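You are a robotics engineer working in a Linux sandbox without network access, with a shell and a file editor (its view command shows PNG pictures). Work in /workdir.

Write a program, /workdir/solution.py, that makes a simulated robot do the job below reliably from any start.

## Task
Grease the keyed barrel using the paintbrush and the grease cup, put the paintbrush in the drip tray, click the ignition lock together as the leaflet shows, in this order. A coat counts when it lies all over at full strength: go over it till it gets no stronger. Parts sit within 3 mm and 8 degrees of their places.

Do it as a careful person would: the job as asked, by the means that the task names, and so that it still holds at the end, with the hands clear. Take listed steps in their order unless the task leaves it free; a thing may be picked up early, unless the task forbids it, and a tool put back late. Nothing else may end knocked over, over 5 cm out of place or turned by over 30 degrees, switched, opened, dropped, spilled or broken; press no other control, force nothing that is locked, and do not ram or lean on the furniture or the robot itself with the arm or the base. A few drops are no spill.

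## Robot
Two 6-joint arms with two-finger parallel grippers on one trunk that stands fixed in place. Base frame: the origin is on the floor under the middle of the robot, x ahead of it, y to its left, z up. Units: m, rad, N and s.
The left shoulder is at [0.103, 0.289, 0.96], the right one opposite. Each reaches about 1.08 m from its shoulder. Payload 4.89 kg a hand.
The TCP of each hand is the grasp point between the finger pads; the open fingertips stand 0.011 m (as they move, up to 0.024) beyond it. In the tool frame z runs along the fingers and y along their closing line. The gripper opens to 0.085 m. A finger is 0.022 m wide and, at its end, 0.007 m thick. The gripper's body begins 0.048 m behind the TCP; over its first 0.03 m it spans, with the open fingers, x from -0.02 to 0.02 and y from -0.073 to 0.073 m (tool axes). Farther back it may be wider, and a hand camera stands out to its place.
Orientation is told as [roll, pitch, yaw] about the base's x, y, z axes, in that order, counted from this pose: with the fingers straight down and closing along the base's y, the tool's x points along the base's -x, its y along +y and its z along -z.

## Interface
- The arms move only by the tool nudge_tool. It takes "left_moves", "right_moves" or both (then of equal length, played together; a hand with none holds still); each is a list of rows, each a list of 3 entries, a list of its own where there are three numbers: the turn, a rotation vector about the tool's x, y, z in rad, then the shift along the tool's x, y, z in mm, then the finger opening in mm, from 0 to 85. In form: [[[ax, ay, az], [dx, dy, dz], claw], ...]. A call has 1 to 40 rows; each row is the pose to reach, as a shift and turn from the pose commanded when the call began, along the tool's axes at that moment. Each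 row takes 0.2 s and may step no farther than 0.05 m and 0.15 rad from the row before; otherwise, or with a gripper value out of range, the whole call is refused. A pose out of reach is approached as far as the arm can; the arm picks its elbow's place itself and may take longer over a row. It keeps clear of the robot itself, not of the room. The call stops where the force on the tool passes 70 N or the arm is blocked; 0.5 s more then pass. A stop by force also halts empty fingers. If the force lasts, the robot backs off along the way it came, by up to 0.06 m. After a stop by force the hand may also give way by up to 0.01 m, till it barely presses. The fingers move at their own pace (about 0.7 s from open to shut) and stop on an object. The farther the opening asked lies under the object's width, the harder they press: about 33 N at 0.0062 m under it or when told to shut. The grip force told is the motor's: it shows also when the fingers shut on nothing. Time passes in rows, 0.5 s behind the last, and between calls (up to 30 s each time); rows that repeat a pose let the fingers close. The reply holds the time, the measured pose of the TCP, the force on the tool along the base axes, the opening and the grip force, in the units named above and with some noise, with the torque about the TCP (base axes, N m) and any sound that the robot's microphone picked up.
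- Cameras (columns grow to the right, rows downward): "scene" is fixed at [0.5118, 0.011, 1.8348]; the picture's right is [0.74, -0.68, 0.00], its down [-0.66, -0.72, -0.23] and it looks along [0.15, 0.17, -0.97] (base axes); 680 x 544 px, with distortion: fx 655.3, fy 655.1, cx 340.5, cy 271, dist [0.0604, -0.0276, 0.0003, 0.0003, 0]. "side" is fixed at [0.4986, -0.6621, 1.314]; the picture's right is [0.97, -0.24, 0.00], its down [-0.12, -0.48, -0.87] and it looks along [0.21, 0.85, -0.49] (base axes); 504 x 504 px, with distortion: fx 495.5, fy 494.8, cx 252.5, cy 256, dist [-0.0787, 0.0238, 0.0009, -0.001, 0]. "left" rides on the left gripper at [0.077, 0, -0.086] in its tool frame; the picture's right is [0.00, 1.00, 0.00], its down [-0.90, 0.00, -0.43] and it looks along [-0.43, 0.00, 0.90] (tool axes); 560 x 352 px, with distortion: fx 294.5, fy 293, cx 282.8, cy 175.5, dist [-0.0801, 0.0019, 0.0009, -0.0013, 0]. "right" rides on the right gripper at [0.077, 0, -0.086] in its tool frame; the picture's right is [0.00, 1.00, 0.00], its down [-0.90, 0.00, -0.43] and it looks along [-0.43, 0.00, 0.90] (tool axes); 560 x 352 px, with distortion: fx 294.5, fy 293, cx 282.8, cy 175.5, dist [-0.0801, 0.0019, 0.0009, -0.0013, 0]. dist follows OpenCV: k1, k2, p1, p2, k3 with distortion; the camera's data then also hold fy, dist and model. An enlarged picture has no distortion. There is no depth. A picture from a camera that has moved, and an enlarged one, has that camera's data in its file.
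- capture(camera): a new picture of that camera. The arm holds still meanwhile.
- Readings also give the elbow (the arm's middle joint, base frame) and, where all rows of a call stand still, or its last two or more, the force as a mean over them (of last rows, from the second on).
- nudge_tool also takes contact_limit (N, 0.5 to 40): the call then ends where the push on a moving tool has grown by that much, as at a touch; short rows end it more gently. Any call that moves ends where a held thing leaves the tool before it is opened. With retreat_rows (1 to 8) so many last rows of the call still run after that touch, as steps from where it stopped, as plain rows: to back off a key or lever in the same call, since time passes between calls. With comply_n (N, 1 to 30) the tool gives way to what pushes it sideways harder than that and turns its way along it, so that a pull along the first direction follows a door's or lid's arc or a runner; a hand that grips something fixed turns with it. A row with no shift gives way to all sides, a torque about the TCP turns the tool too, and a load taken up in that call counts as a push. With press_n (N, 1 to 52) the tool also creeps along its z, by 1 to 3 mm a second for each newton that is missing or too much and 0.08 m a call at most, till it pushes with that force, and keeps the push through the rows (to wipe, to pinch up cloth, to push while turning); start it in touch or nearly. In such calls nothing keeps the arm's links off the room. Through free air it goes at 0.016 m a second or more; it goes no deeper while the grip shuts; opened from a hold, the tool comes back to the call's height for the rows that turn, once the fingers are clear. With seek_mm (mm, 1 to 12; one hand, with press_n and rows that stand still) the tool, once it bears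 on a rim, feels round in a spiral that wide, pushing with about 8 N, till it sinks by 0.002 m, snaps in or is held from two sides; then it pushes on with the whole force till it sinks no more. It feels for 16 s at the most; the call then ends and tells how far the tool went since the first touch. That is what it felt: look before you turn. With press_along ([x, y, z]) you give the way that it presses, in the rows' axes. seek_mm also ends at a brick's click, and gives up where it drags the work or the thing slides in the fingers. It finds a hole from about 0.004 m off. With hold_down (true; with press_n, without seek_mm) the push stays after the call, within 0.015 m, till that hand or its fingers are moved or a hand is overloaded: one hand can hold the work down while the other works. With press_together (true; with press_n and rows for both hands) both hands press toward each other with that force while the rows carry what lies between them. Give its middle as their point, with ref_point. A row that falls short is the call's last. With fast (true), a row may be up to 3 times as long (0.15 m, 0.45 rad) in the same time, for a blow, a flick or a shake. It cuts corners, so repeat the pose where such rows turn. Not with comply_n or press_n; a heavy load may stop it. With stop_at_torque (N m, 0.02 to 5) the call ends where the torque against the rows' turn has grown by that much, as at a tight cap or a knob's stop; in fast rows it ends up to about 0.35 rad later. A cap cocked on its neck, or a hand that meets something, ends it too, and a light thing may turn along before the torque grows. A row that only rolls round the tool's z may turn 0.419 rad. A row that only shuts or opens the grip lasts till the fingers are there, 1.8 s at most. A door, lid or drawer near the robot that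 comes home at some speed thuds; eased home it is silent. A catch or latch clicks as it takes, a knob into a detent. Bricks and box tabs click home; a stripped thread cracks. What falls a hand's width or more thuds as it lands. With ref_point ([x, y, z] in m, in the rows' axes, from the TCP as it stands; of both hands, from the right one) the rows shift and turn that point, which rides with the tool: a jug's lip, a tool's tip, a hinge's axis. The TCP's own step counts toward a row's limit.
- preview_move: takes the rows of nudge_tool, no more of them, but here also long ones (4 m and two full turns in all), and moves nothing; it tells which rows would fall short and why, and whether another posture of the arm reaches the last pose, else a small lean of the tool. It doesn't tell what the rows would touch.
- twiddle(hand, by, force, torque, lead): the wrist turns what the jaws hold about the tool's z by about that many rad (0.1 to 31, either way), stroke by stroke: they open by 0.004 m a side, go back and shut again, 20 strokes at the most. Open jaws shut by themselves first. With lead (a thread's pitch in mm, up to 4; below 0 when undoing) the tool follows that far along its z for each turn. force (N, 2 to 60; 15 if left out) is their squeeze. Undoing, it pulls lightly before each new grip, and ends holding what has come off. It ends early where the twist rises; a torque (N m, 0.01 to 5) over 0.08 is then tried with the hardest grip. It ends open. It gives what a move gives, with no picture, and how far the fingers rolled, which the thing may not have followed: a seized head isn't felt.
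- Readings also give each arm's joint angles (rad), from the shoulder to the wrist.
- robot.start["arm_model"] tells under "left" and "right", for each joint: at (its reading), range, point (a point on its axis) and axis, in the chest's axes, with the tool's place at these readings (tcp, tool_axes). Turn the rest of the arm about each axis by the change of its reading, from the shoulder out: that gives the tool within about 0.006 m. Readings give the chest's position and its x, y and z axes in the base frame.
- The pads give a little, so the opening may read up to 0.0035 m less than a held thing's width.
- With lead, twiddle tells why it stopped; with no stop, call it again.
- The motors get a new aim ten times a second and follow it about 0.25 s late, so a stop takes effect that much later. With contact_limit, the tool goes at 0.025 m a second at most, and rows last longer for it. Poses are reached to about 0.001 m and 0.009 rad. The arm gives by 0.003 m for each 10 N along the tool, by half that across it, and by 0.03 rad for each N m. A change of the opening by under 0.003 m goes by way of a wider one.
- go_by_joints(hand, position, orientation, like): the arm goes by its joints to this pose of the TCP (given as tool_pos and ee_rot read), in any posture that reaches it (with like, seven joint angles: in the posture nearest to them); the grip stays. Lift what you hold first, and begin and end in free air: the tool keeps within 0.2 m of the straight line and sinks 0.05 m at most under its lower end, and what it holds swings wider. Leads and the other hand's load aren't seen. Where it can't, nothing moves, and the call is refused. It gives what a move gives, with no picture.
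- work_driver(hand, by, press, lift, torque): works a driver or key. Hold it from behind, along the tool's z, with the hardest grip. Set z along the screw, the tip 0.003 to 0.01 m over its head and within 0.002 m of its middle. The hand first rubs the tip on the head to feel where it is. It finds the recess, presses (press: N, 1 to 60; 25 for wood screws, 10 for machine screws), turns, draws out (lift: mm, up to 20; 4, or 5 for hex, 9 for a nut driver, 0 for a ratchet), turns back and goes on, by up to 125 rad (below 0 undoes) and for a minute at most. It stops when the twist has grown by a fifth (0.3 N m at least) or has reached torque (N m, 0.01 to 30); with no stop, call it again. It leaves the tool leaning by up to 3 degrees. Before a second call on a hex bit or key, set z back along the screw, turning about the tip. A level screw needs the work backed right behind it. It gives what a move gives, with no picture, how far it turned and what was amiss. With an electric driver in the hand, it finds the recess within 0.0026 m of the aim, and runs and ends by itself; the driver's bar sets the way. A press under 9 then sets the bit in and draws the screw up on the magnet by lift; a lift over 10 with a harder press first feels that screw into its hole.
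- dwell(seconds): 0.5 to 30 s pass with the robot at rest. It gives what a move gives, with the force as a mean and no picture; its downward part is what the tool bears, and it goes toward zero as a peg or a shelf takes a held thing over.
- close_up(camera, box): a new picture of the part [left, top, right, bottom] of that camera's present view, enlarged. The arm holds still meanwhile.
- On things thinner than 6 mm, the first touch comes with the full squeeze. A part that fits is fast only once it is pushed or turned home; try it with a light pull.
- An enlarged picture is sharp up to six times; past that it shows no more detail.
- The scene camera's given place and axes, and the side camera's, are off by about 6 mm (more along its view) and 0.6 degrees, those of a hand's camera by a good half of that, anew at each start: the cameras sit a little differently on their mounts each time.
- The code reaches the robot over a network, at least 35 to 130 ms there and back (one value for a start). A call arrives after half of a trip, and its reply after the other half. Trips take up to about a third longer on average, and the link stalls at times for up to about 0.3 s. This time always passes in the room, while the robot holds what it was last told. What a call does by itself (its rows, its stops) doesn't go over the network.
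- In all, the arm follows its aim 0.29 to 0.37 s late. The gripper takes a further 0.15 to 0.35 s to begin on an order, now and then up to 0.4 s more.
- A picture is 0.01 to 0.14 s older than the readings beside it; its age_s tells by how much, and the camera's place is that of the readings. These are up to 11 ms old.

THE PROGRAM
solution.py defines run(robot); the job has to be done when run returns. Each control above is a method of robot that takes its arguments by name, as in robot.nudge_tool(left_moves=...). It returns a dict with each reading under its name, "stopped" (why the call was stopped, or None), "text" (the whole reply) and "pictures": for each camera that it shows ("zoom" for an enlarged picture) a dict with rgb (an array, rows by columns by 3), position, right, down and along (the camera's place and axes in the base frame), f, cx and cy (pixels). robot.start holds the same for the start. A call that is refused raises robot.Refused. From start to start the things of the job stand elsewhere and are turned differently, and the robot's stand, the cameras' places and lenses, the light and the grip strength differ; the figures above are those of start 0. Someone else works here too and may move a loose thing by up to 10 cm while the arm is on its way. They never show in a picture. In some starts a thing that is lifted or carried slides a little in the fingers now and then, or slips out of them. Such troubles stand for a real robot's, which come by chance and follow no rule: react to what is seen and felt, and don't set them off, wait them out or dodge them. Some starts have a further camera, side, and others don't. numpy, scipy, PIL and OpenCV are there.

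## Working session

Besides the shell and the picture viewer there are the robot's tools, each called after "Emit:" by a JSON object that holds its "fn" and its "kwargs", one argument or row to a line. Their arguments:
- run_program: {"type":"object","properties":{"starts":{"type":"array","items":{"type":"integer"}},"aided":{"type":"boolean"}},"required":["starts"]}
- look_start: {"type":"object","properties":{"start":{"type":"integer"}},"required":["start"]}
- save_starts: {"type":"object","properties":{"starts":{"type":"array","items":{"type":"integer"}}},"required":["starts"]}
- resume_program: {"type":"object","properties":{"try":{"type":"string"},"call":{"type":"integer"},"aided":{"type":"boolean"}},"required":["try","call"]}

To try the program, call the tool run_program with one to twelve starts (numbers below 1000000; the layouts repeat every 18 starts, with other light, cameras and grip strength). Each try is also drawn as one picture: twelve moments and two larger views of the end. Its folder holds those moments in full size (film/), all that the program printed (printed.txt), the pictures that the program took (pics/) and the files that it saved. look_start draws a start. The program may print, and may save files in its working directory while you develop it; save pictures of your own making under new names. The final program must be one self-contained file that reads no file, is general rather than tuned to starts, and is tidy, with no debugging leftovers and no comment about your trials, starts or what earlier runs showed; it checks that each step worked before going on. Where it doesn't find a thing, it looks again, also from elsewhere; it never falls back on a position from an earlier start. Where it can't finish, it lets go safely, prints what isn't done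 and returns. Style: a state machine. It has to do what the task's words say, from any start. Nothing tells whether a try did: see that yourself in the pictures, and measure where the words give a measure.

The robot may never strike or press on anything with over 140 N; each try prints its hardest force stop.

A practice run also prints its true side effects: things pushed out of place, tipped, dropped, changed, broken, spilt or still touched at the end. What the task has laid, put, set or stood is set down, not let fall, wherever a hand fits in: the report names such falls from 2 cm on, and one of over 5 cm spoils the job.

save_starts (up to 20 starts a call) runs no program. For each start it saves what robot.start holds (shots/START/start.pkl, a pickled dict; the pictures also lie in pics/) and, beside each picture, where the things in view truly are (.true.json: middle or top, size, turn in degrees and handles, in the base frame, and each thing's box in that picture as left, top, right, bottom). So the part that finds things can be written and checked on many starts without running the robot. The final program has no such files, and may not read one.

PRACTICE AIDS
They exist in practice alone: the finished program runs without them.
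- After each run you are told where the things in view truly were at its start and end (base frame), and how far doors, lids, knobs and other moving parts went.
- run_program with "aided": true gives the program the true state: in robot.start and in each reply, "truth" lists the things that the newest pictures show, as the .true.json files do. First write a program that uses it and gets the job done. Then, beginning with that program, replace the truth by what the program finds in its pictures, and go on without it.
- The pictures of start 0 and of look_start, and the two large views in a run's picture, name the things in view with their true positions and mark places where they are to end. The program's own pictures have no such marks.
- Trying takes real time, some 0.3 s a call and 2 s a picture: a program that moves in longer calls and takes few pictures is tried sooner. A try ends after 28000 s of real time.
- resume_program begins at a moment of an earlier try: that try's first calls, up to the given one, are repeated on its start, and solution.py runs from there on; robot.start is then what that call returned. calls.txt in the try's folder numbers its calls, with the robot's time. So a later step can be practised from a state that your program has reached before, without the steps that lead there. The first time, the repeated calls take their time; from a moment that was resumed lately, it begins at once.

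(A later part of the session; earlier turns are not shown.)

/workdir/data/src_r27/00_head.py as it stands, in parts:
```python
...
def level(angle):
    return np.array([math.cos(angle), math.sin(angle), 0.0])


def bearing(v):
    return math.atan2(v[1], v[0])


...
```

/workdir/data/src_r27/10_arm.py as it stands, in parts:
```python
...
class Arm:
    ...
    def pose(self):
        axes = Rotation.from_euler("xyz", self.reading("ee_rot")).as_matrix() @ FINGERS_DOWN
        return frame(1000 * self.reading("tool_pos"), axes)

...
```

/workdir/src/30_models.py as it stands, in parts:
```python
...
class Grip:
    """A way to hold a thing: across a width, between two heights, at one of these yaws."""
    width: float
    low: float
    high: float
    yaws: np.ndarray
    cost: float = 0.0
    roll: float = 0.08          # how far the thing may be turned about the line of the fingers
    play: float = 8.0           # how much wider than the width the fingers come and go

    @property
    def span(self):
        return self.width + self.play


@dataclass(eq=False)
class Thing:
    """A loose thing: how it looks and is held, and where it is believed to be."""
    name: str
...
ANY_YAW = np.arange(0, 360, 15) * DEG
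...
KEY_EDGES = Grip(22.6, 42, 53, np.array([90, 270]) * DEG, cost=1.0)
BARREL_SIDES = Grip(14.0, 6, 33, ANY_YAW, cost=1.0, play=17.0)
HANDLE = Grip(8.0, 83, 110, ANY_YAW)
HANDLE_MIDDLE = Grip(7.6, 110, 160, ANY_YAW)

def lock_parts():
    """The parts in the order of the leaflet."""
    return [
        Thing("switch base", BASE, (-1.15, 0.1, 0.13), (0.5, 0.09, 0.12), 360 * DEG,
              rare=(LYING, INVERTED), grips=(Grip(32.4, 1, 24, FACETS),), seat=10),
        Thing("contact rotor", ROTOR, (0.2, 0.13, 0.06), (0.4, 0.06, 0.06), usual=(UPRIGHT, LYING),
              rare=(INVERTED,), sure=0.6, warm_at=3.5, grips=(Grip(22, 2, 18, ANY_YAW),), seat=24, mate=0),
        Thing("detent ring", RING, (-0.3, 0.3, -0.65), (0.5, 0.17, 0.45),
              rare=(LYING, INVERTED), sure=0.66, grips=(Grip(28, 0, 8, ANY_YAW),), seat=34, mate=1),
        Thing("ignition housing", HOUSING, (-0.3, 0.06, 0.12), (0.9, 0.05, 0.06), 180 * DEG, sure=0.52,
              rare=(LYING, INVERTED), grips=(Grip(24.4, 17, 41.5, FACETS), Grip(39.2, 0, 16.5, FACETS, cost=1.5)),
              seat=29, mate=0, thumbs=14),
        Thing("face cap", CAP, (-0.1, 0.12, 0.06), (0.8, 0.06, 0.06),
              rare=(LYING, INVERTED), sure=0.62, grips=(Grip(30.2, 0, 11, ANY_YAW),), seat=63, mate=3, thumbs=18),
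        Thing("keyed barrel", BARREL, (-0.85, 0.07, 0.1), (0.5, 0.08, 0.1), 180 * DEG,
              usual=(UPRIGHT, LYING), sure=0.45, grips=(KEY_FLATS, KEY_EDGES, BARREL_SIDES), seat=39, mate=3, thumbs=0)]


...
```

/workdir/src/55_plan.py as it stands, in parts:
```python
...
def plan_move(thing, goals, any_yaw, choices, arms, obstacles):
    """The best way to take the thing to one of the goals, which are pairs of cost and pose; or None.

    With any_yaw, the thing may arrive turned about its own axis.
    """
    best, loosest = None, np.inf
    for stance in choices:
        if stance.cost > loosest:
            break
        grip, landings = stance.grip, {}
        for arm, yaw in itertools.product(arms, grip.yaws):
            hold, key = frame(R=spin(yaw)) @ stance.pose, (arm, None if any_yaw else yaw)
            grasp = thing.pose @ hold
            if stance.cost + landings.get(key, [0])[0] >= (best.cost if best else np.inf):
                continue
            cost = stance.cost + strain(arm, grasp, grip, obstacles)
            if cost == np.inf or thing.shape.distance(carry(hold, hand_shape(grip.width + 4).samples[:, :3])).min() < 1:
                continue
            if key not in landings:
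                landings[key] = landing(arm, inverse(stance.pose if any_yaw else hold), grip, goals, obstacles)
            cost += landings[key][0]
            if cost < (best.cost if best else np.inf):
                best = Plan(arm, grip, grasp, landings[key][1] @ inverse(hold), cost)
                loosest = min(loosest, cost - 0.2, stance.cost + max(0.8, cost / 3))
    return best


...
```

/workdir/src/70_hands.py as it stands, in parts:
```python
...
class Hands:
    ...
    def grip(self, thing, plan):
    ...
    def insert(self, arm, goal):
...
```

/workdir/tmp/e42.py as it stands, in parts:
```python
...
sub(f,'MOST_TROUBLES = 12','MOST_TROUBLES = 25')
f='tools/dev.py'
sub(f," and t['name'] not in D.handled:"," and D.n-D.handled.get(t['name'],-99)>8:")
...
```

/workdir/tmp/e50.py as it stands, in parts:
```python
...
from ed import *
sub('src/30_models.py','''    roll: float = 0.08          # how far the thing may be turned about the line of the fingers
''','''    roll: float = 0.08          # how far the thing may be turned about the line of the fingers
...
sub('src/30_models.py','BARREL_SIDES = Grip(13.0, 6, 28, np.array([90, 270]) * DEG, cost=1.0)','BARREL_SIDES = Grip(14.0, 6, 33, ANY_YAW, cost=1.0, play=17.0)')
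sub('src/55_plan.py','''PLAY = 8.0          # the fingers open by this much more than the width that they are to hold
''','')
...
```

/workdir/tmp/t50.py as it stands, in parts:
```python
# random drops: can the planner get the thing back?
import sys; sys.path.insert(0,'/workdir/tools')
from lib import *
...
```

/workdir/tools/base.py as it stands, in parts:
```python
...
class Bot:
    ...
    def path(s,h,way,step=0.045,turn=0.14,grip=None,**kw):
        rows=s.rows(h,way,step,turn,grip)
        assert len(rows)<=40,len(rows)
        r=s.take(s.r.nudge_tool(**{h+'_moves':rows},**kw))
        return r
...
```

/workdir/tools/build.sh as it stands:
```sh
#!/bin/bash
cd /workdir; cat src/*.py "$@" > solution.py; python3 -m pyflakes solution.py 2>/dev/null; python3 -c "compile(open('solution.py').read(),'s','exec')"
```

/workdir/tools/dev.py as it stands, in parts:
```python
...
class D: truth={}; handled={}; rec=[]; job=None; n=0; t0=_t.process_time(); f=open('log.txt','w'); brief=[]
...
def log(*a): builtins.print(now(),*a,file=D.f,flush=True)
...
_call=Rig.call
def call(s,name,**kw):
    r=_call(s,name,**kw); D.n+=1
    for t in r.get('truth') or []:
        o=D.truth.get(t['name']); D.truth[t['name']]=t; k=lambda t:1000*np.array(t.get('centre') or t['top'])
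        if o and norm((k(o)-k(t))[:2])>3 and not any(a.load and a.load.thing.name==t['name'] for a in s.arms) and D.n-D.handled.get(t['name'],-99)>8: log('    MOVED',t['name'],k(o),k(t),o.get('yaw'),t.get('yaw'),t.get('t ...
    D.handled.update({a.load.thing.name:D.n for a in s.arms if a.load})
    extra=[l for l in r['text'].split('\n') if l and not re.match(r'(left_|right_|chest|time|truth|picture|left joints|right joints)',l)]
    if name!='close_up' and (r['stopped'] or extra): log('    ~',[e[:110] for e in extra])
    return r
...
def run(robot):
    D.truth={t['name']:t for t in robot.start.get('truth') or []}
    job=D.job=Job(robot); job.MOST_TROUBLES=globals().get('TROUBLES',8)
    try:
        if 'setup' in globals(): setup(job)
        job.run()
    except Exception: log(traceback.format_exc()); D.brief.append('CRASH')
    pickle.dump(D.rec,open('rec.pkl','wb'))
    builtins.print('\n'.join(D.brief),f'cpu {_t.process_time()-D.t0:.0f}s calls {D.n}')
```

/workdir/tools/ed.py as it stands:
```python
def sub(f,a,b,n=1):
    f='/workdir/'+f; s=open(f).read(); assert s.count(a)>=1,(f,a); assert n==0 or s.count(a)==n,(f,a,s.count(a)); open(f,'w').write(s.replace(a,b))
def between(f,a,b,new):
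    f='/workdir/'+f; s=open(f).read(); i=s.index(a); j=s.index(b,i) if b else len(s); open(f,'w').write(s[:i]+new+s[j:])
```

```bash
cd /workdir; cat tmp/o1.txt | tail -2; cat > tmp/e51.py <<'EOF'
import sys; sys.path.insert(0,'/workdir/tools')
from ed import *
sub('src/30_models.py','''    """A way to hold a thing: across a width, between two heights, at one of these yaws."""
    width: float
    low: float
    high: float
    yaws: np.ndarray
''','''    """A way to hold a thing: across a width, between two heights, at one of some yaws unless it is round there."""
    width: float
    low: float
    high: float
    yaws: np.ndarray = None
''')
sub('src/30_models.py','''        return self.width + self.play
''','''        return self.width + self.play

    def yaws_on(self, pose):
        """The yaws to try on a thing at this pose; if any will do, among them those that have the fingers level."""
        return ANY_YAW + bearing(pose[2, :3]) if self.yaws is None else self.yaws
''')
sub('src/30_models.py','Grip(14.0, 6, 33, ANY_YAW, cost=1.0, play=17.0)','Grip(13.6, 10, 28, cost=1.0, play=17.0)')
sub('src/30_models.py','Grip(8.0, 83, 110, ANY_YAW)','Grip(8.0, 83, 110)')
sub('src/30_models.py','Grip(7.6, 110, 160, ANY_YAW)','Grip(7.6, 110, 160)')
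sub('src/30_models.py','Grip(22, 2, 18, ANY_YAW)','Grip(22, 2, 18)')
sub('src/30_models.py','Grip(28, 0, 8, ANY_YAW)','Grip(28, 0, 8)')
sub('src/30_models.py','Grip(30.2, 0, 11, ANY_YAW)','Grip(30.2, 0, 11)')
sub('src/55_plan.py','itertools.product(arms, grip.yaws)','itertools.product(arms, grip.yaws_on(thing.pose))')
EOF
python3 tmp/e51.py; export OMP_NUM_THREADS=1; (timeout 500 python3 tmp/t50.py 5 lie 2 0 1 2 3 4 5 6 7 8 > tmp/o1.txt 2>&1 &) ; timeout 500 python3 tmp/t50.py 5 lie 2 9 10 11 12 13 14 15 16 17 > tmp/o2.txt 2>&1; sleep 40; cat tmp/o1.txt tmp/o2.txt
```

```text
 7.0 [-20. 113.  15.] h-177 t90 [rrel l c4.2 w14 a85 z11 s7 g90] [rrel l c4.1 w14 a85 z11 s7 g90] [rrel l c5.5 w14 a65 z19 s25 g0] l c0.0 w6 a0 z40 s0 g0 50s
 8.0 [ -1. 164.  15.] h30 t90 [rrel r c4.5 w14 a85 z19 s8 g90] [rrel l c5.1 w14 a65 z19 s25 g0] l c0.1 w6 a0 z40 s0 g0 23s
 0.0 [-122.  127.    7.] h7 t90 [rrel l c5.2 w14 a65 z18 s25 g0] l c0.1 w6 a0 z40 s0 g0 8s
 0.1 [-117.  148.    7.] h20 t90 [rrel l c5.2 w14 a65 z18 s25 g0] l c0.1 w6 a0 z40 s0 g0 6s
 1.0 [-150.  136.    7.] h17 t90 [rrel l c5.2 w14 a65 z18 s25 g0] l c0.1 w6 a0 z40 s0 g0 7s
 1.1 [-142.   85.    7.] h-123 t90 [rrel l c5.3 w14 a65 z18 s25 g0] l c0.1 w6 a0 z40 s0 g0 11s
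 2.0 [-118.  121.    7.] h71 t90 [rrel r c5.3 w14 a65 z18 s25 g0] l c0.1 w6 a0 z40 s0 g0 11s
 2.1 [-83. 117.  15.] h-123 t104 [rrel l c4.5 w14 a65 z18 s42 g0] l c0.1 w6 a0 z40 s0 g0 11s
 3.0 [-41. 109.  15.] h101 t90 [rrel l c5.4 w14 a65 z18 s25 g0] l c0.0 w6 a0 z40 s0 g0 10s
 3.1 [-26.  94.  15.] h12 t90 [rrel l c4.0 w14 a85 z19 s5 g90] [rrel l c5.3 w14 a65 z18 s25 g0] l c0.0 w6 a0 z40 s0 g0 24s
 4.0 [-54.  70.  15.] h153 t90 [rrel l c5.4 w14 a65 z18 s25 g0] l c0.1 w6 a0 z40 s0 g0 12s
 4.1 [-54. 117.  15.] h-17 t90 [rrel l c5.5 w14 a65 z18 s25 g0] l c0.1 w6 a0 z40 s0 g0 8s
 5.0 [ 40. 186.  15.] h165 t90 [rrel l c5.2 w14 a65 z18 s25 g0] l c0.0 w6 a0 z40 s0 g0 11s
 5.1 [  0. 210.  15.] h-136 t90 [rrel l c5.3 w14 a65 z18 s25 g0] l c0.0 w6 a0 z40 s0 g0 10s
 6.0 [-134.  263.    7.] h-6 t90 [rrel l c5.2 w14 a65 z18 s25 g0] l c0.1 w6 a0 z40 s0 g0 8s
 6.1 [-107.  264.    7.] h-43 t90 [rrel l c5.2 w14 a65 z18 s25 g0] l c0.1 w6 a0 z40 s0 g0 9s
 7.0 [-20. 113.  15.] h-177 t90 [rrel l c5.3 w14 a65 z18 s25 g0] l c0.1 w6 a0 z40 s0 g0 9s
 7.1 [-6. 99. 15.] h40 t90 [rrel l c5.5 w14 a65 z18 s25 g0] l c0.1 w6 a0 z40 s0 g0 9s
 8.0 [ -1. 164.  15.] h30 t90 [rrel l c5.4 w14 a65 z18 s25 g0] l c0.1 w6 a0 z40 s0 g0 10s
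 8.1 [-36. 150.  15.] h171 t90 [rrel l c5.2 w14 a65 z18 s25 g0] l c0.1 w6 a0 z40 s0 g0 11s
 9.0 [-36.  92.  15.] h65 t90 [rrel l c5.4 w14 a65 z18 s25 g0] l c0.1 w6 a0 z40 s0 g0 10s
 9.1 [-55.  98.  15.] h-17 t90 [rrel r c3.4 w14 a85 z19 s5 g90] [rrel l c5.3 w14 a65 z18 s25 g0] l c0.0 w6 a0 z40 s0 g0 22s
10.0 [-42. 134.  15.] h82 t90 [rrel l c5.4 w14 a65 z18 s25 g0] l c0.0 w6 a0 z40 s0 g0 8s
10.1 [-14. 142.  15.] h-16 t90 [rrel l c4.0 w14 a85 z19 s5 g90] [rrel l c5.3 w14 a65 z18 s25 g0] l c0.0 w6 a0 z40 s0 g0 21s
11.0 [-16. 150.  15.] h2 t90 [rrel l c4.0 w14 a85 z19 s5 g90] [rrel l c5.3 w14 a65 z18 s25 g0] l c0.0 w6 a0 z40 s0 g0 24s
11.1 [ -0. 104.  15.] h-1 t90 [rrel l c5.7 w23 a65 z43 s25 g0] l c0.1 w6 a0 z40 s0 g0 8s
12.0 [-19. 128.  15.] h74 t90 [rrel l c5.4 w14 a65 z18 s25 g0] l c0.0 w6 a0 z40 s0 g0 9s
12.1 [ -9. 131.  15.] h165 t90 [rrel l c5.3 w14 a65 z18 s25 g0] l c0.0 w6 a0 z40 s0 g0 8s
13.0 [-134.  124.    7.] h27 t90 [rrel r c5.2 w14 a65 z18 s25 g0] l c0.1 w6 a0 z40 s0 g0 10s
13.1 [-114.  127.    7.] h12 t90 [rrel l c5.2 w14 a65 z18 s25 g0] l c0.1 w6 a0 z40 s0 g0 6s
14.0 [-42. 349.   7.] h41 t90 [rrel l c5.5 w14 a65 z18 s25 g0] l c0.0 w6 a0 z40 s0 g0 4s
14.1 [-36. 314.   7.] h-30 t90 [rrel l c5.5 w14 a65 z18 s25 g0] l c0.0 w6 a0 z40 s0 g0 5s
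15.0 [-113.  293.    7.] h-119 t90 [rrel l c5.3 w14 a65 z18 s25 g0] l c0.0 w6 a0 z40 s0 g0 10s
15.1 [-112.  280.    7.] h101 t90 [rrel l c5.3 w14 a65 z18 s25 g0] l c0.1 w6 a0 z40 s0 g0 10s
16.0 [-66. 164.  15.] h-35 t90 [rrel r c5.5 w14 a65 z18 s25 g0] l c0.1 w6 a0 z40 s0 g0 7s
16.1 [-62. 111.  15.] h-118 t90 [rrel l c5.3 w14 a65 z18 s25 g0] l c0.1 w6 a0 z40 s0 g0 14s
17.0 [-13.  80.  15.] h112 t90 [rrel l c5.4 w14 a65 z18 s25 g0] l c0.0 w6 a0 z40 s0 g0 9s
17.1 [-25. 122.  15.] h63 t90 [rrel l c5.4 w14 a65 z18 s25 g0] l c0.0 w6 a0 z40 s0 g0 7s
```

```bash
cd /workdir; export OMP_NUM_THREADS=1; (for k in 0 1 2 3 4; do echo part $k lie; timeout 110 python3 tmp/t50.py $k lie 1 0 1 8 ; done > tmp/o1.txt 2>&1 &) ; for k in 0 1 2 3 4; do echo part $k inv; timeout 110 python3 tmp/t50.py $k inv 1 0 1 8 ; done > tmp/o2.txt 2>&1; sleep 5; cat tmp/o1.txt tmp/o2.txt
```

```text
part 0 lie
 0.0 [-69. -42.  16.] h-34 t90 [base NONE]  15s
 1.0 [14. 51. 24.] h34 t102 [base NONE]  6s
 8.0 [-32.  46.  26.] h10 t90 [base l c4.6 w32 a35 z18 s56 g0] r c0.9 w32 a0 z13 s0 g0 19s
part 1 lie
 0.0 [-47. 111.  19.] h-34 t90 [otor l c3.4 w22 a85 z14 s5 g22] l c2.8 w22 a0 z13 s0 g0 17s
 1.0 [ 14. -53.  21.] h39 t84 [otor l c2.0 w22 a105 z11 s21 g90] [otor l c2.6 w22 a75 z14 s15 g22] l c2.8 w22 a0 z13 s0 g0 28s
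 8.0 [-103.  121.   11.] h10 t90 [otor l c3.3 w22 a75 z14 s15 g22] r c2.8 w22 a0 z13 s0 g0 23s
part 2 lie
 0.0 [ 18. 102.  22.] h-33 t60 [ring l c3.9 w28 a45 z4 s19 g22] l c4.7 w28 a0 z2 s0 g0 29s
 1.0 [-47. -11.  22.] h158 t60 l c4.9 w28 a7 z2 s53 g0 11s
part 0 inv
 0.0 [-69. -42.  12.] h-34 t180 [base r c4.9 w32 a115 z8 s65 g90] l c4.5 w32 a25 z18 s66 g0 6s
 1.0 [ 5. 44. 25.] h31 t160 [base NONE]  3s
 8.0 [-32.  46.  21.] h10 t180 [base r c2.3 w32 a115 z10 s65 g90] r c4.8 w32 a25 z18 s66 g0 6s
part 1 inv
 0.0 [-47. 111.  17.] h-34 t180 [otor r c6.4 w22 a115 z7 s65 g90] [otor l c2.5 w22 a75 z14 s15 g22] l c2.8 w22 a0 z13 s0 g0 29s
 1.0 [ 14. -53.  19.] h39 t180 [otor NONE]  5s
 8.0 [-103.  121.    9.] h10 t180 [otor r c5.3 w22 a115 z7 s65 g90] [otor l c2.5 w22 a75 z14 s15 g22] r c2.8 w22 a0 z13 s0 g0 30s
part 2 inv
 0.0 [ 18. 102.  12.] h-33 t180 [ring NONE]  5s
 1.0 [-47. -11.  14.] h158 t180 [ring NONE]  8s
 8.0 [31. 40. 14.] h10 t180 [ring NONE]  8s
part 3 inv
 0.0 [-4. 66. 29.] h-34 t180 [sing l c3.3 w39 a115 z6 s65 g90] [sing l c2.3 w24 a65 z28 s41 g0] l c0.1 w24 a0 z20 s0 g0 15s
 1.0 [-16.  57.  30.] h31 t180 [sing l c3.9 w39 a115 z6 s65 g90] [sing l c2.0 w24 a65 z28 s41 g0] l c0.3 w24 a0 z19 s0 g0 14s
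 8.0 [-92. 179.  22.] h-170 t174 [sing l c3.0 w39 a115 z8 s60 g90] [sing l c2.2 w24 a65 z28 s41 g0] l c0.1 w24 a0 z20 s0 g0 13s
part 4 inv
 0.0 [-44.  20.  15.] h-131 t180 [ cap NONE]  9s
 1.0 [-0. 64. 15.] h31 t180 [ cap NONE]  4s
 8.0 [ -5. -44.  15.] h62 t180 [ cap NONE]  9s
```

```bash
cd /workdir; pkill -f t50.py; cat > tmp/e52.py <<'EOF'
import sys; sys.path.insert(0,'/workdir/tools')
from ed import *
sub('tools/dev.py','''    r=_call(s,name,**kw); D.n+=1
''','''    if s.readings['time']>globals().get('LIMIT',2300): raise KeyboardInterrupt
    r=_call(s,name,**kw); D.n+=1
''')
sub('tools/dev.py',"    except Exception: log(traceback.format_exc()); D.brief.append('CRASH')","    except KeyboardInterrupt: D.brief.append('TIME LIMIT')\n    except Exception: log(traceback.format_exc()); D.brief.append('CRASH')")
sub('tools/dev.py',"globals().get('TROUBLES',8)","globals().get('TROUBLES',12)")
EOF
python3 tmp/e52.py; tools/build.sh tools/dev.py; df -h /workdir | tail -1; du -sh runs
```

```text
/dev/vda        252G  3.8G   78G   5% /
1.8G	runs
```

Emit:
{"fn": "run_program", "kwargs": {
  "starts": [20,23,24,25,26,27,28,29,30,31,32,35],
  "aided": true
}}

```text
start 20: the program ran to its end; ended at 900 s after 355 calls; force stops 0; side effects: none; picture: runs/028_start20/film.png
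truly, at the start (base frame, m): paintbrush middle [0.691, -0.144, 0.765], turned 90.0 degrees; keyed barrel middle [0.646, 0.075, 0.77], turned -141.0 degrees; grease cup middle [0.808, -0.236, 0.766], turned -142.0 degrees; drip tray top [0.931, -0.12, 0.744], turned 93.0 degrees; switch base middle [0.655, 0.233, 0.752], turned 49.0 degrees; contact rotor middle [0.924, 0.086, 0.749], turned 7.0 degrees; detent ring middle [0.863, 0.218, 0.75], turned -159.0 degrees; ignition housing middle [0.822, 0.125, 0.769], turned 179.0 degrees; face cap middle [0.666, -0.165, 0.752], turned 18.0 degrees
truly, at the end (base frame, m): paintbrush middle [0.936, -0.122, 0.748], turned 93.0 degrees; keyed barrel middle [0.692, 0.048, 0.77], turned 135.0 degrees; grease cup middle [0.808, -0.236, 0.766], turned -142.0 degrees; drip tray top [0.931, -0.12, 0.744], turned 93.0 degrees; switch base middle [0.809, -0.067, 0.762], turned -90.0 degrees; contact rotor middle [0.816, -0.067, 0.773], turned -16.0 degrees; detent ring middle [0.863, 0.218, 0.75], turned -159.0 degrees; ignition housing middle [0.822, 0.125, 0.769], turned 179.0 degrees; face cap middle [0.666, -0.165, 0.752], turned 18.0 degrees
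 630.8 #257 trouble: the detent ring cannot be taken where it lies
 648.5 #265 trouble: the detent ring cannot be taken where it lies
 675.8 #273 trouble: the detent ring cannot be taken where it lies
 698.6 #281 trouble: the detent ring cannot be taken where it lies
 723.0 #289 trouble: the detent ring cannot be taken where it lies
 740.2 #297 trouble: the detent ring cannot be taken where it lies
 757.1 #305 trouble: the detent ring cannot be taken where it lies
 774.0 #313 trouble: the detent ring cannot be taken where it lies
 790.7 #321 trouble: the detent ring cannot be taken where it lies
 809.3 #329 trouble: the detent ring cannot be taken where it lies
 832.0 #337 trouble: the detent ring cannot be taken where it lies
 856.8 #345 trouble: the detent ring cannot be taken where it lies
 879.8 #353 trouble: the detent ring cannot be taken where it lies
 900.0 #355 not done: fitting the detent ring; fitting the ignition housing; fitting the face cap; fitting the keyed barrel cpu 355s calls 355

start 23: the program ran to its end; ended at 1813 s after 780 calls; force stops 0; side effects: none; picture: runs/028_start23/film.png
truly, at the start (base frame, m): paintbrush middle [0.641, -0.094, 0.765], turned 90.0 degrees; keyed barrel middle [0.756, -0.008, 0.764], turned -9.0 degrees; grease cup middle [0.724, -0.212, 0.766], turned -95.0 degrees; drip tray top [0.865, -0.105, 0.744], turned -91.0 degrees; switch base middle [0.733, 0.107, 0.76], turned 58.0 degrees; contact rotor middle [0.792, -0.097, 0.751], turned -1.0 degrees; detent ring middle [0.596, 0.084, 0.744], turned -12.0 degrees; ignition housing middle [0.619, 0.267, 0.761], turned -175.0 degrees; face cap middle [0.884, 0.164, 0.745], turned 9.0 degrees
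truly, at the end (base frame, m): paintbrush middle [0.876, -0.108, 0.747], turned 86.0 degrees; keyed barrel middle [0.765, -0.017, 0.808], turned 86.0 degrees; grease cup middle [0.748, -0.193, 0.766], turned -96.0 degrees; drip tray top [0.87, -0.105, 0.744], turned -92.0 degrees; switch base middle [0.758, -0.017, 0.762], turned -91.0 degrees; contact rotor middle [0.765, -0.017, 0.773], turned 59.0 degrees; detent ring middle [0.765, -0.017, 0.778], turned 60.0 degrees; ignition housing middle [0.765, -0.017, 0.79], turned 86.0 degrees; face cap middle [0.765, -0.017, 0.808], turned 28.0 degrees
 276.2 #96  trouble: the keyed barrel slipped out of the left hand
 474.1 #178 trouble: the keyed barrel slipped out of the left hand
 676.7 #261 trouble: the keyed barrel slipped out of the left hand
 804.5 #323 trouble: the keyed barrel slipped out of the left hand
 927.4 #380 trouble: the keyed barrel slipped out of the left hand
1210.5 #505 trouble: the keyed barrel slipped out of the left hand
1812.4 #780 the job is done cpu 362s calls 780

start 24: the program ran to its end; ended at 2301 s after 977 calls; force stops 0; side effects: none; picture: runs/028_start24/film.png
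truly, at the start (base frame, m): paintbrush middle [0.741, -0.044, 0.765], turned 90.0 degrees; keyed barrel middle [0.67, -0.024, 0.77], turned -138.0 degrees; grease cup middle [0.832, -0.143, 0.766], turned -10.0 degrees; drip tray top [0.964, -0.054, 0.744], turned -98.0 degrees; switch base middle [0.688, 0.097, 0.752], turned -88.0 degrees; contact rotor middle [0.898, -0.047, 0.751], turned 87.0 degrees; detent ring middle [0.781, 0.052, 0.744], turned 177.0 degrees; ignition housing middle [0.882, 0.174, 0.769], turned 25.0 degrees; face cap middle [0.725, 0.185, 0.745], turned 25.0 degrees
truly, at the end (base frame, m): paintbrush middle [0.97, -0.056, 0.747], turned -98.0 degrees; keyed barrel middle [0.865, 0.034, 0.808], turned -91.0 degrees; grease cup middle [0.832, -0.142, 0.766], turned -10.0 degrees; drip tray top [0.962, -0.053, 0.744], turned -99.0 degrees; switch base middle [0.858, 0.034, 0.762], turned -90.0 degrees; contact rotor middle [0.865, 0.034, 0.773], turned -61.0 degrees; detent ring middle [0.865, 0.034, 0.778], turned 86.0 degrees; ignition housing middle [0.865, 0.034, 0.79], turned 89.0 degrees; face cap middle [0.865, 0.033, 0.808], turned 38.0 degrees; drip tray middle [0.962, -0.053, 0.747], turned -99.0 degrees; ignition lock leaflet middle [1.161, 0.067, 0.873], turned -88.0 degrees; black lever middle [0.966, 0.351, 0.759], turned -90.0 degrees; red lever middle [1.028, 0.351, 0.759], turned -90.0 degrees; blue lever middle [1.09, 0.351, 0.759], turned -90.0 degrees; blue work t-shirt middle [1.015, -0.437, 0.748]; white lever middle [0.966, 0.427, 0.759], turned -90.0 degrees
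 250.5 #82  trouble: the keyed barrel slipped out of the left hand
 316.6 #113 trouble: the keyed barrel slipped out of the left hand
 576.4 #223 trouble: the keyed barrel slipped out of the left hand
 758.9 #304 trouble: the keyed barrel slipped out of the left hand
1008.4 #410 trouble: the keyed barrel slipped out of the left hand
1194.6 #486 trouble: the keyed barrel slipped out of the left hand
1423.2 #577 trouble: the keyed barrel slipped out of the left hand
1555.9 #635 trouble: the keyed barrel slipped out of the left hand
TIME LIMIT cpu 397s calls 977

start 25: the program ran to its end; ended at 1025 s after 462 calls; force stops 0; side effects: none; picture: runs/028_start25/film.png
truly, at the start (base frame, m): paintbrush middle [0.641, -0.044, 0.765], turned 90.0 degrees; keyed barrel middle [0.806, 0.082, 0.78], turned -54.0 degrees; grease cup middle [0.772, -0.148, 0.766], turned -81.0 degrees; drip tray top [0.874, -0.048, 0.744], turned -91.0 degrees; switch base middle [0.777, -0.017, 0.762], turned -77.0 degrees; contact rotor middle [0.791, 0.223, 0.757], turned 45.0 degrees; detent ring middle [0.683, 0.054, 0.744], turned 71.0 degrees; ignition housing middle [0.884, 0.168, 0.761], turned -108.0 degrees; face cap middle [0.65, 0.184, 0.745], turned -164.0 degrees
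truly, at the end (base frame, m): paintbrush middle [0.875, -0.047, 0.747], turned 89.0 degrees; keyed barrel middle [0.767, 0.032, 0.808], turned -89.0 degrees; grease cup middle [0.772, -0.148, 0.766], turned -81.0 degrees; drip tray top [0.874, -0.048, 0.744], turned -91.0 degrees; switch base middle [0.759, 0.032, 0.762], turned -90.0 degrees; contact rotor middle [0.766, 0.032, 0.773], turned 32.0 degrees; detent ring middle [0.766, 0.032, 0.778], turned 25.0 degrees; ignition housing middle [0.767, 0.032, 0.79], turned -90.0 degrees; face cap middle [0.767, 0.032, 0.808], turned -170.0 degrees
 605.0 #244 trouble: the switch base does not go into its place
1023.8 #462 the job is done cpu 197s calls 462

start 26: the program ran to its end; ended at 859 s after 382 calls; force stops 0; side effects: none; picture: runs/028_start26/film.png
truly, at the start (base frame, m): paintbrush middle [0.491, -0.044, 0.765], turned 90.0 degrees; keyed barrel middle [0.722, 0.178, 0.77], turned -37.0 degrees; grease cup middle [0.586, -0.142, 0.766], turned -65.0 degrees; drip tray top [0.724, -0.045, 0.744], turned -89.0 degrees; switch base middle [0.563, 0.096, 0.761], turned 68.0 degrees; contact rotor middle [0.454, 0.209, 0.749], turned 153.0 degrees; detent ring middle [0.657, 0.086, 0.75], turned -118.0 degrees; ignition housing middle [0.471, 0.298, 0.761], turned 175.0 degrees; face cap middle [0.632, -0.026, 0.755], turned 134.0 degrees
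truly, at the end (base frame, m): paintbrush middle [0.724, -0.043, 0.747], turned 83.0 degrees; keyed barrel middle [0.616, 0.033, 0.808], turned -89.0 degrees; grease cup middle [0.586, -0.142, 0.766], turned -65.0 degrees; drip tray top [0.725, -0.045, 0.744], turned -89.0 degrees; switch base middle [0.608, 0.033, 0.762], turned -89.0 degrees; contact rotor middle [0.615, 0.033, 0.773], turned 136.0 degrees; detent ring middle [0.615, 0.033, 0.778], turned -118.0 degrees; ignition housing middle [0.616, 0.033, 0.79], turned 91.0 degrees; face cap middle [0.616, 0.033, 0.808], turned 122.0 degrees; white lever middle [0.716, 0.427, 0.759], turned -90.0 degrees
 858.2 #382 the job is done cpu 192s calls 382

start 27: the program ran to its end; ended at 625 s after 310 calls; force stops 0; side effects: none; picture: runs/028_start27/film.png
truly, at the start (base frame, m): paintbrush middle [0.691, -0.094, 0.765], turned 90.0 degrees; keyed barrel middle [0.883, 0.173, 0.778], turned -76.0 degrees; grease cup middle [0.773, -0.21, 0.766], turned -23.0 degrees; drip tray top [0.918, -0.107, 0.744], turned -90.0 degrees; switch base middle [0.681, 0.205, 0.752], turned 2.0 degrees; contact rotor middle [0.836, -0.096, 0.751], turned 7.0 degrees; detent ring middle [0.729, -0.028, 0.744], turned -132.0 degrees; ignition housing middle [0.634, 0.087, 0.761], turned 157.0 degrees; face cap middle [0.769, 0.237, 0.749], turned 29.0 degrees
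truly, at the end (base frame, m): paintbrush middle [0.92, -0.105, 0.747], turned 82.0 degrees; keyed barrel middle [0.782, 0.099, 0.778], turned -90.0 degrees; grease cup middle [0.773, -0.21, 0.766], turned -23.0 degrees; drip tray top [0.918, -0.107, 0.744], turned -90.0 degrees; switch base middle [0.681, 0.205, 0.752], turned 2.0 degrees; contact rotor middle [0.836, -0.096, 0.751], turned 7.0 degrees; detent ring middle [0.729, -0.028, 0.744], turned -132.0 degrees; ignition housing middle [0.634, 0.087, 0.761], turned 157.0 degrees; face cap middle [0.769, 0.237, 0.749], turned 29.0 degrees
 525.4 #210 trouble: the paintbrush cannot be taken where it lies
 539.4 #220 trouble: the paintbrush cannot be taken where it lies
 546.6 #228 trouble: the paintbrush cannot be taken where it lies
 553.4 #236 trouble: the paintbrush cannot be taken where it lies
 560.2 #244 trouble: the paintbrush cannot be taken where it lies
 567.7 #252 trouble: the paintbrush cannot be taken where it lies
 574.8 #260 trouble: the paintbrush cannot be taken where it lies
 582.5 #268 trouble: the paintbrush cannot be taken where it lies
 589.3 #276 trouble: the paintbrush cannot be taken where it lies
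 596.7 #284 trouble: the paintbrush cannot be taken where it lies
 602.5 #292 trouble: the paintbrush cannot be taken where it lies
 610.0 #300 trouble: the paintbrush cannot be taken where it lies
 617.3 #308 trouble: the paintbrush cannot be taken where it lies
 624.7 #310 not done: the brush in the drip tray; fitting the switch base; fitting the contact rotor; fitting the detent ring; fitting the ignition housing; fitting the face cap; fitting the keyed barrel cpu 167s calls 310

start 28: the program ran to its end; ended at 454 s after 177 calls; force stops 0; side effects: none; picture: runs/028_start28/film.png
truly, at the start (base frame, m): paintbrush middle [0.741, -0.044, 0.765], turned 90.0 degrees; keyed barrel middle [0.753, 0.115, 0.77], turned 2.0 degrees; grease cup middle [0.838, -0.165, 0.766], turned -89.0 degrees; drip tray top [0.986, -0.068, 0.744], turned -82.0 degrees; switch base middle [0.673, 0.058, 0.752], turned 145.0 degrees; contact rotor middle [0.736, 0.236, 0.749], turned 7.0 degrees; detent ring middle [0.797, 0.073, 0.744], turned -126.0 degrees; ignition housing middle [1.004, 0.186, 0.761], turned 13.0 degrees; face cap middle [0.879, -0.046, 0.752], turned -144.0 degrees
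truly, at the end (base frame, m): paintbrush middle [0.732, 0.097, 0.748], turned 49.0 degrees; keyed barrel middle [0.832, 0.176, 0.778], turned -6.0 degrees; grease cup middle [0.838, -0.165, 0.766], turned -89.0 degrees; drip tray top [0.986, -0.068, 0.744], turned -82.0 degrees; switch base middle [0.671, 0.087, 0.752], turned 132.0 degrees; contact rotor middle [0.736, 0.236, 0.749], turned 7.0 degrees; detent ring middle [0.797, 0.073, 0.744], turned -126.0 degrees; ignition housing middle [1.004, 0.186, 0.761], turned 13.0 degrees; face cap middle [0.879, -0.046, 0.752], turned -144.0 degrees
 395.2 #141 trouble: the right arm did not arrive: stopped in row 7 (right hand): the arm was blocked 
 397.9 #143 trouble: there is no room to put down the paintbrush
 400.5 #145 trouble: there is no room to put down the paintbrush
 403.2 #147 trouble: there is no room to put down the paintbrush
 405.9 #149 trouble: there is no room to put down the paintbrush
 408.6 #151 trouble: there is no room to put down the paintbrush
 411.2 #153 trouble: there is no room to put down the paintbrush
 414.1 #155 trouble: there is no room to put down the paintbrush
 416.7 #157 trouble: there is no room to put down the paintbrush
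 419.4 #159 trouble: there is no room to put down the paintbrush
 422.1 #161 trouble: there is no room to put down the paintbrush
 424.8 #163 trouble: there is no room to put down the paintbrush
 427.4 #165 trouble: there is no room to put down the paintbrush
 453.5 #177 not done: greasing the barrel; the brush in the drip tray; fitting the switch base; fitting the contact rotor; fitting the detent ring; fitting the ignition housing; fitting the face cap; fitting the keyed barrel cpu 96s calls 177

start 29: the program ran to its end; ended at 1148 s after 521 calls; force stops 0; side effects: none; picture: runs/028_start29/film.png
truly, at the start (base frame, m): paintbrush middle [0.641, -0.044, 0.765], turned 90.0 degrees; keyed barrel middle [0.834, 0.059, 0.757], turned 161.0 degrees; grease cup middle [0.741, -0.149, 0.766], turned 166.0 degrees; drip tray top [0.867, -0.06, 0.744], turned -92.0 degrees; switch base middle [0.729, 0.353, 0.752], turned 125.0 degrees; contact rotor middle [0.9, 0.172, 0.749], turned -13.0 degrees; detent ring middle [0.649, 0.141, 0.744], turned 4.0 degrees; ignition housing middle [0.688, 0.0, 0.761], turned 81.0 degrees; face cap middle [0.671, 0.223, 0.749], turned -117.0 degrees
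truly, at the end (base frame, m): paintbrush middle [0.875, -0.064, 0.747], turned 83.0 degrees; keyed barrel middle [0.766, 0.033, 0.808], turned 91.0 degrees; grease cup middle [0.741, -0.149, 0.766], turned 166.0 degrees; drip tray top [0.868, -0.06, 0.744], turned -92.0 degrees; switch base middle [0.759, 0.033, 0.762], turned -90.0 degrees; contact rotor middle [0.767, 0.033, 0.773], turned -24.0 degrees; detent ring middle [0.766, 0.032, 0.778], turned 39.0 degrees; ignition housing middle [0.766, 0.033, 0.79], turned 91.0 degrees; face cap middle [0.766, 0.033, 0.808], turned -73.0 degrees
 659.3 #260 trouble: the right hand did not get hold of the paintbrush
 704.8 #283 trouble: the right hand did not get hold of the paintbrush
 737.7 #298 trouble: the paintbrush has moved
1147.1 #521 the job is done cpu 259s calls 521

start 30: the program ran to its end; ended at 845 s after 390 calls; force stops 0; side effects: none; picture: runs/028_start30/film.png
truly, at the start (base frame, m): paintbrush middle [0.691, 0.056, 0.765], turned 90.0 degrees; keyed barrel middle [0.649, 0.227, 0.77], turned 120.0 degrees; grease cup middle [0.813, -0.065, 0.766], turned -90.0 degrees; drip tray top [0.924, 0.041, 0.744], turned -94.0 degrees; switch base middle [0.658, 0.422, 0.752], turned 119.0 degrees; contact rotor middle [0.628, 0.071, 0.749], turned 129.0 degrees; detent ring middle [0.844, 0.195, 0.753], turned 173.0 degrees; ignition housing middle [0.934, 0.258, 0.761], turned 105.0 degrees; face cap middle [0.824, 0.438, 0.745], turned -21.0 degrees
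truly, at the end (base frame, m): paintbrush middle [0.924, 0.041, 0.747], turned 89.0 degrees; keyed barrel middle [0.815, 0.133, 0.808], turned 94.0 degrees; grease cup middle [0.813, -0.065, 0.766], turned -90.0 degrees; drip tray top [0.922, 0.041, 0.744], turned -92.0 degrees; switch base middle [0.808, 0.133, 0.762], turned -87.0 degrees; contact rotor middle [0.815, 0.133, 0.773], turned 141.0 degrees; detent ring middle [0.815, 0.133, 0.778], turned -120.0 degrees; ignition housing middle [0.815, 0.133, 0.79], turned 93.0 degrees; face cap middle [0.815, 0.133, 0.808], turned -60.0 degrees
 659.1 #282 trouble: the ignition housing is no longer where it was
 844.8 #390 the job is done cpu 165s calls 390

start 31: the program ran to its end; ended at 878 s after 403 calls; force stops 0; side effects: none; picture: runs/028_start31/film.png
truly, at the start (base frame, m): paintbrush middle [0.691, -0.144, 0.765], turned 90.0 degrees; keyed barrel middle [0.687, 0.14, 0.77], turned 6.0 degrees; grease cup middle [0.792, -0.237, 0.766], turned -54.0 degrees; drip tray top [0.949, -0.113, 0.744], turned -90.0 degrees; switch base middle [0.794, 0.062, 0.76], turned 11.0 degrees; contact rotor middle [0.648, -0.018, 0.749], turned 83.0 degrees; detent ring middle [0.797, 0.252, 0.744], turned -64.0 degrees; ignition housing middle [0.75, -0.059, 0.766], turned 132.0 degrees; face cap middle [0.633, -0.12, 0.745], turned 49.0 degrees
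truly, at the end (base frame, m): paintbrush middle [0.947, -0.11, 0.747], turned 91.0 degrees; keyed barrel middle [0.816, -0.067, 0.808], turned -89.0 degrees; grease cup middle [0.792, -0.237, 0.766], turned -54.0 degrees; drip tray top [0.945, -0.113, 0.744], turned -89.0 degrees; switch base middle [0.809, -0.067, 0.762], turned -91.0 degrees; contact rotor middle [0.816, -0.067, 0.773], turned 66.0 degrees; detent ring middle [0.816, -0.067, 0.778], turned -125.0 degrees; ignition housing middle [0.816, -0.067, 0.79], turned 92.0 degrees; face cap middle [0.816, -0.067, 0.808], turned -55.0 degrees
 809.6 #359 trouble: the right arm did not arrive: it fell short
 877.8 #403 the job is done cpu 171s calls 403

start 32: the program ran to its end; ended at 1413 s after 621 calls; force stops 0; side effects: none; picture: runs/028_start32/film.png
truly, at the start (base frame, m): paintbrush middle [0.741, -0.044, 0.765], turned 90.0 degrees; keyed barrel middle [0.679, 0.185, 0.77], turned 23.0 degrees; grease cup middle [0.841, -0.158, 0.766], turned 78.0 degrees; drip tray top [0.968, -0.057, 0.744], turned -90.0 degrees; switch base middle [0.734, 0.279, 0.752], turned 85.0 degrees; contact rotor middle [0.996, 0.164, 0.749], turned 130.0 degrees; detent ring middle [0.949, 0.257, 0.748], turned 0.0 degrees; ignition housing middle [0.874, 0.184, 0.769], turned -78.0 degrees; face cap middle [0.735, 0.167, 0.745], turned 0.0 degrees
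truly, at the end (base frame, m): paintbrush middle [0.97, -0.066, 0.747], turned 90.0 degrees; keyed barrel middle [0.866, 0.032, 0.808], turned 91.0 degrees; grease cup middle [0.841, -0.158, 0.766], turned 78.0 degrees; drip tray top [0.963, -0.057, 0.744], turned -88.0 degrees; switch base middle [0.859, 0.032, 0.762], turned -90.0 degrees; contact rotor middle [0.866, 0.032, 0.773], turned 124.0 degrees; detent ring middle [0.866, 0.032, 0.778], turned -28.0 degrees; ignition housing middle [0.866, 0.032, 0.79], turned -89.0 degrees; face cap middle [0.866, 0.032, 0.808], turned 32.0 degrees
 351.1 #124 trouble: the keyed barrel slipped out of the left hand
 522.3 #196 trouble: the keyed barrel slipped out of the left hand
 643.5 #248 trouble: the keyed barrel slipped out of the left hand
1412.7 #621 the job is done cpu 286s calls 621

start 35: the program ran to its end; ended at 810 s after 373 calls; force stops 0; side effects: none; picture: runs/028_start35/film.png
truly, at the start (base frame, m): paintbrush middle [0.691, 0.006, 0.765], turned 90.0 degrees; keyed barrel middle [0.757, 0.026, 0.77], turned -133.0 degrees; grease cup middle [0.809, -0.111, 0.766], turned -108.0 degrees; drip tray top [0.918, -0.007, 0.744], turned -90.0 degrees; switch base middle [0.657, 0.187, 0.752], turned 139.0 degrees; contact rotor middle [0.684, 0.298, 0.749], turned -32.0 degrees; detent ring middle [0.722, 0.113, 0.744], turned 40.0 degrees; ignition housing middle [0.927, 0.276, 0.761], turned 80.0 degrees; face cap middle [0.808, 0.388, 0.745], turned -8.0 degrees
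truly, at the end (base frame, m): paintbrush middle [0.916, -0.011, 0.747], turned 91.0 degrees; keyed barrel middle [0.817, 0.083, 0.808], turned 90.0 degrees; grease cup middle [0.809, -0.111, 0.766], turned -108.0 degrees; drip tray top [0.914, -0.007, 0.744], turned -88.0 degrees; switch base middle [0.809, 0.083, 0.762], turned -89.0 degrees; contact rotor middle [0.817, 0.083, 0.773], turned -55.0 degrees; detent ring middle [0.817, 0.083, 0.778], turned 75.0 degrees; ignition housing middle [0.817, 0.083, 0.79], turned 90.0 degrees; face cap middle [0.817, 0.083, 0.808], turned 44.0 degrees
 810.0 #373 the job is done cpu 174s calls 373
```

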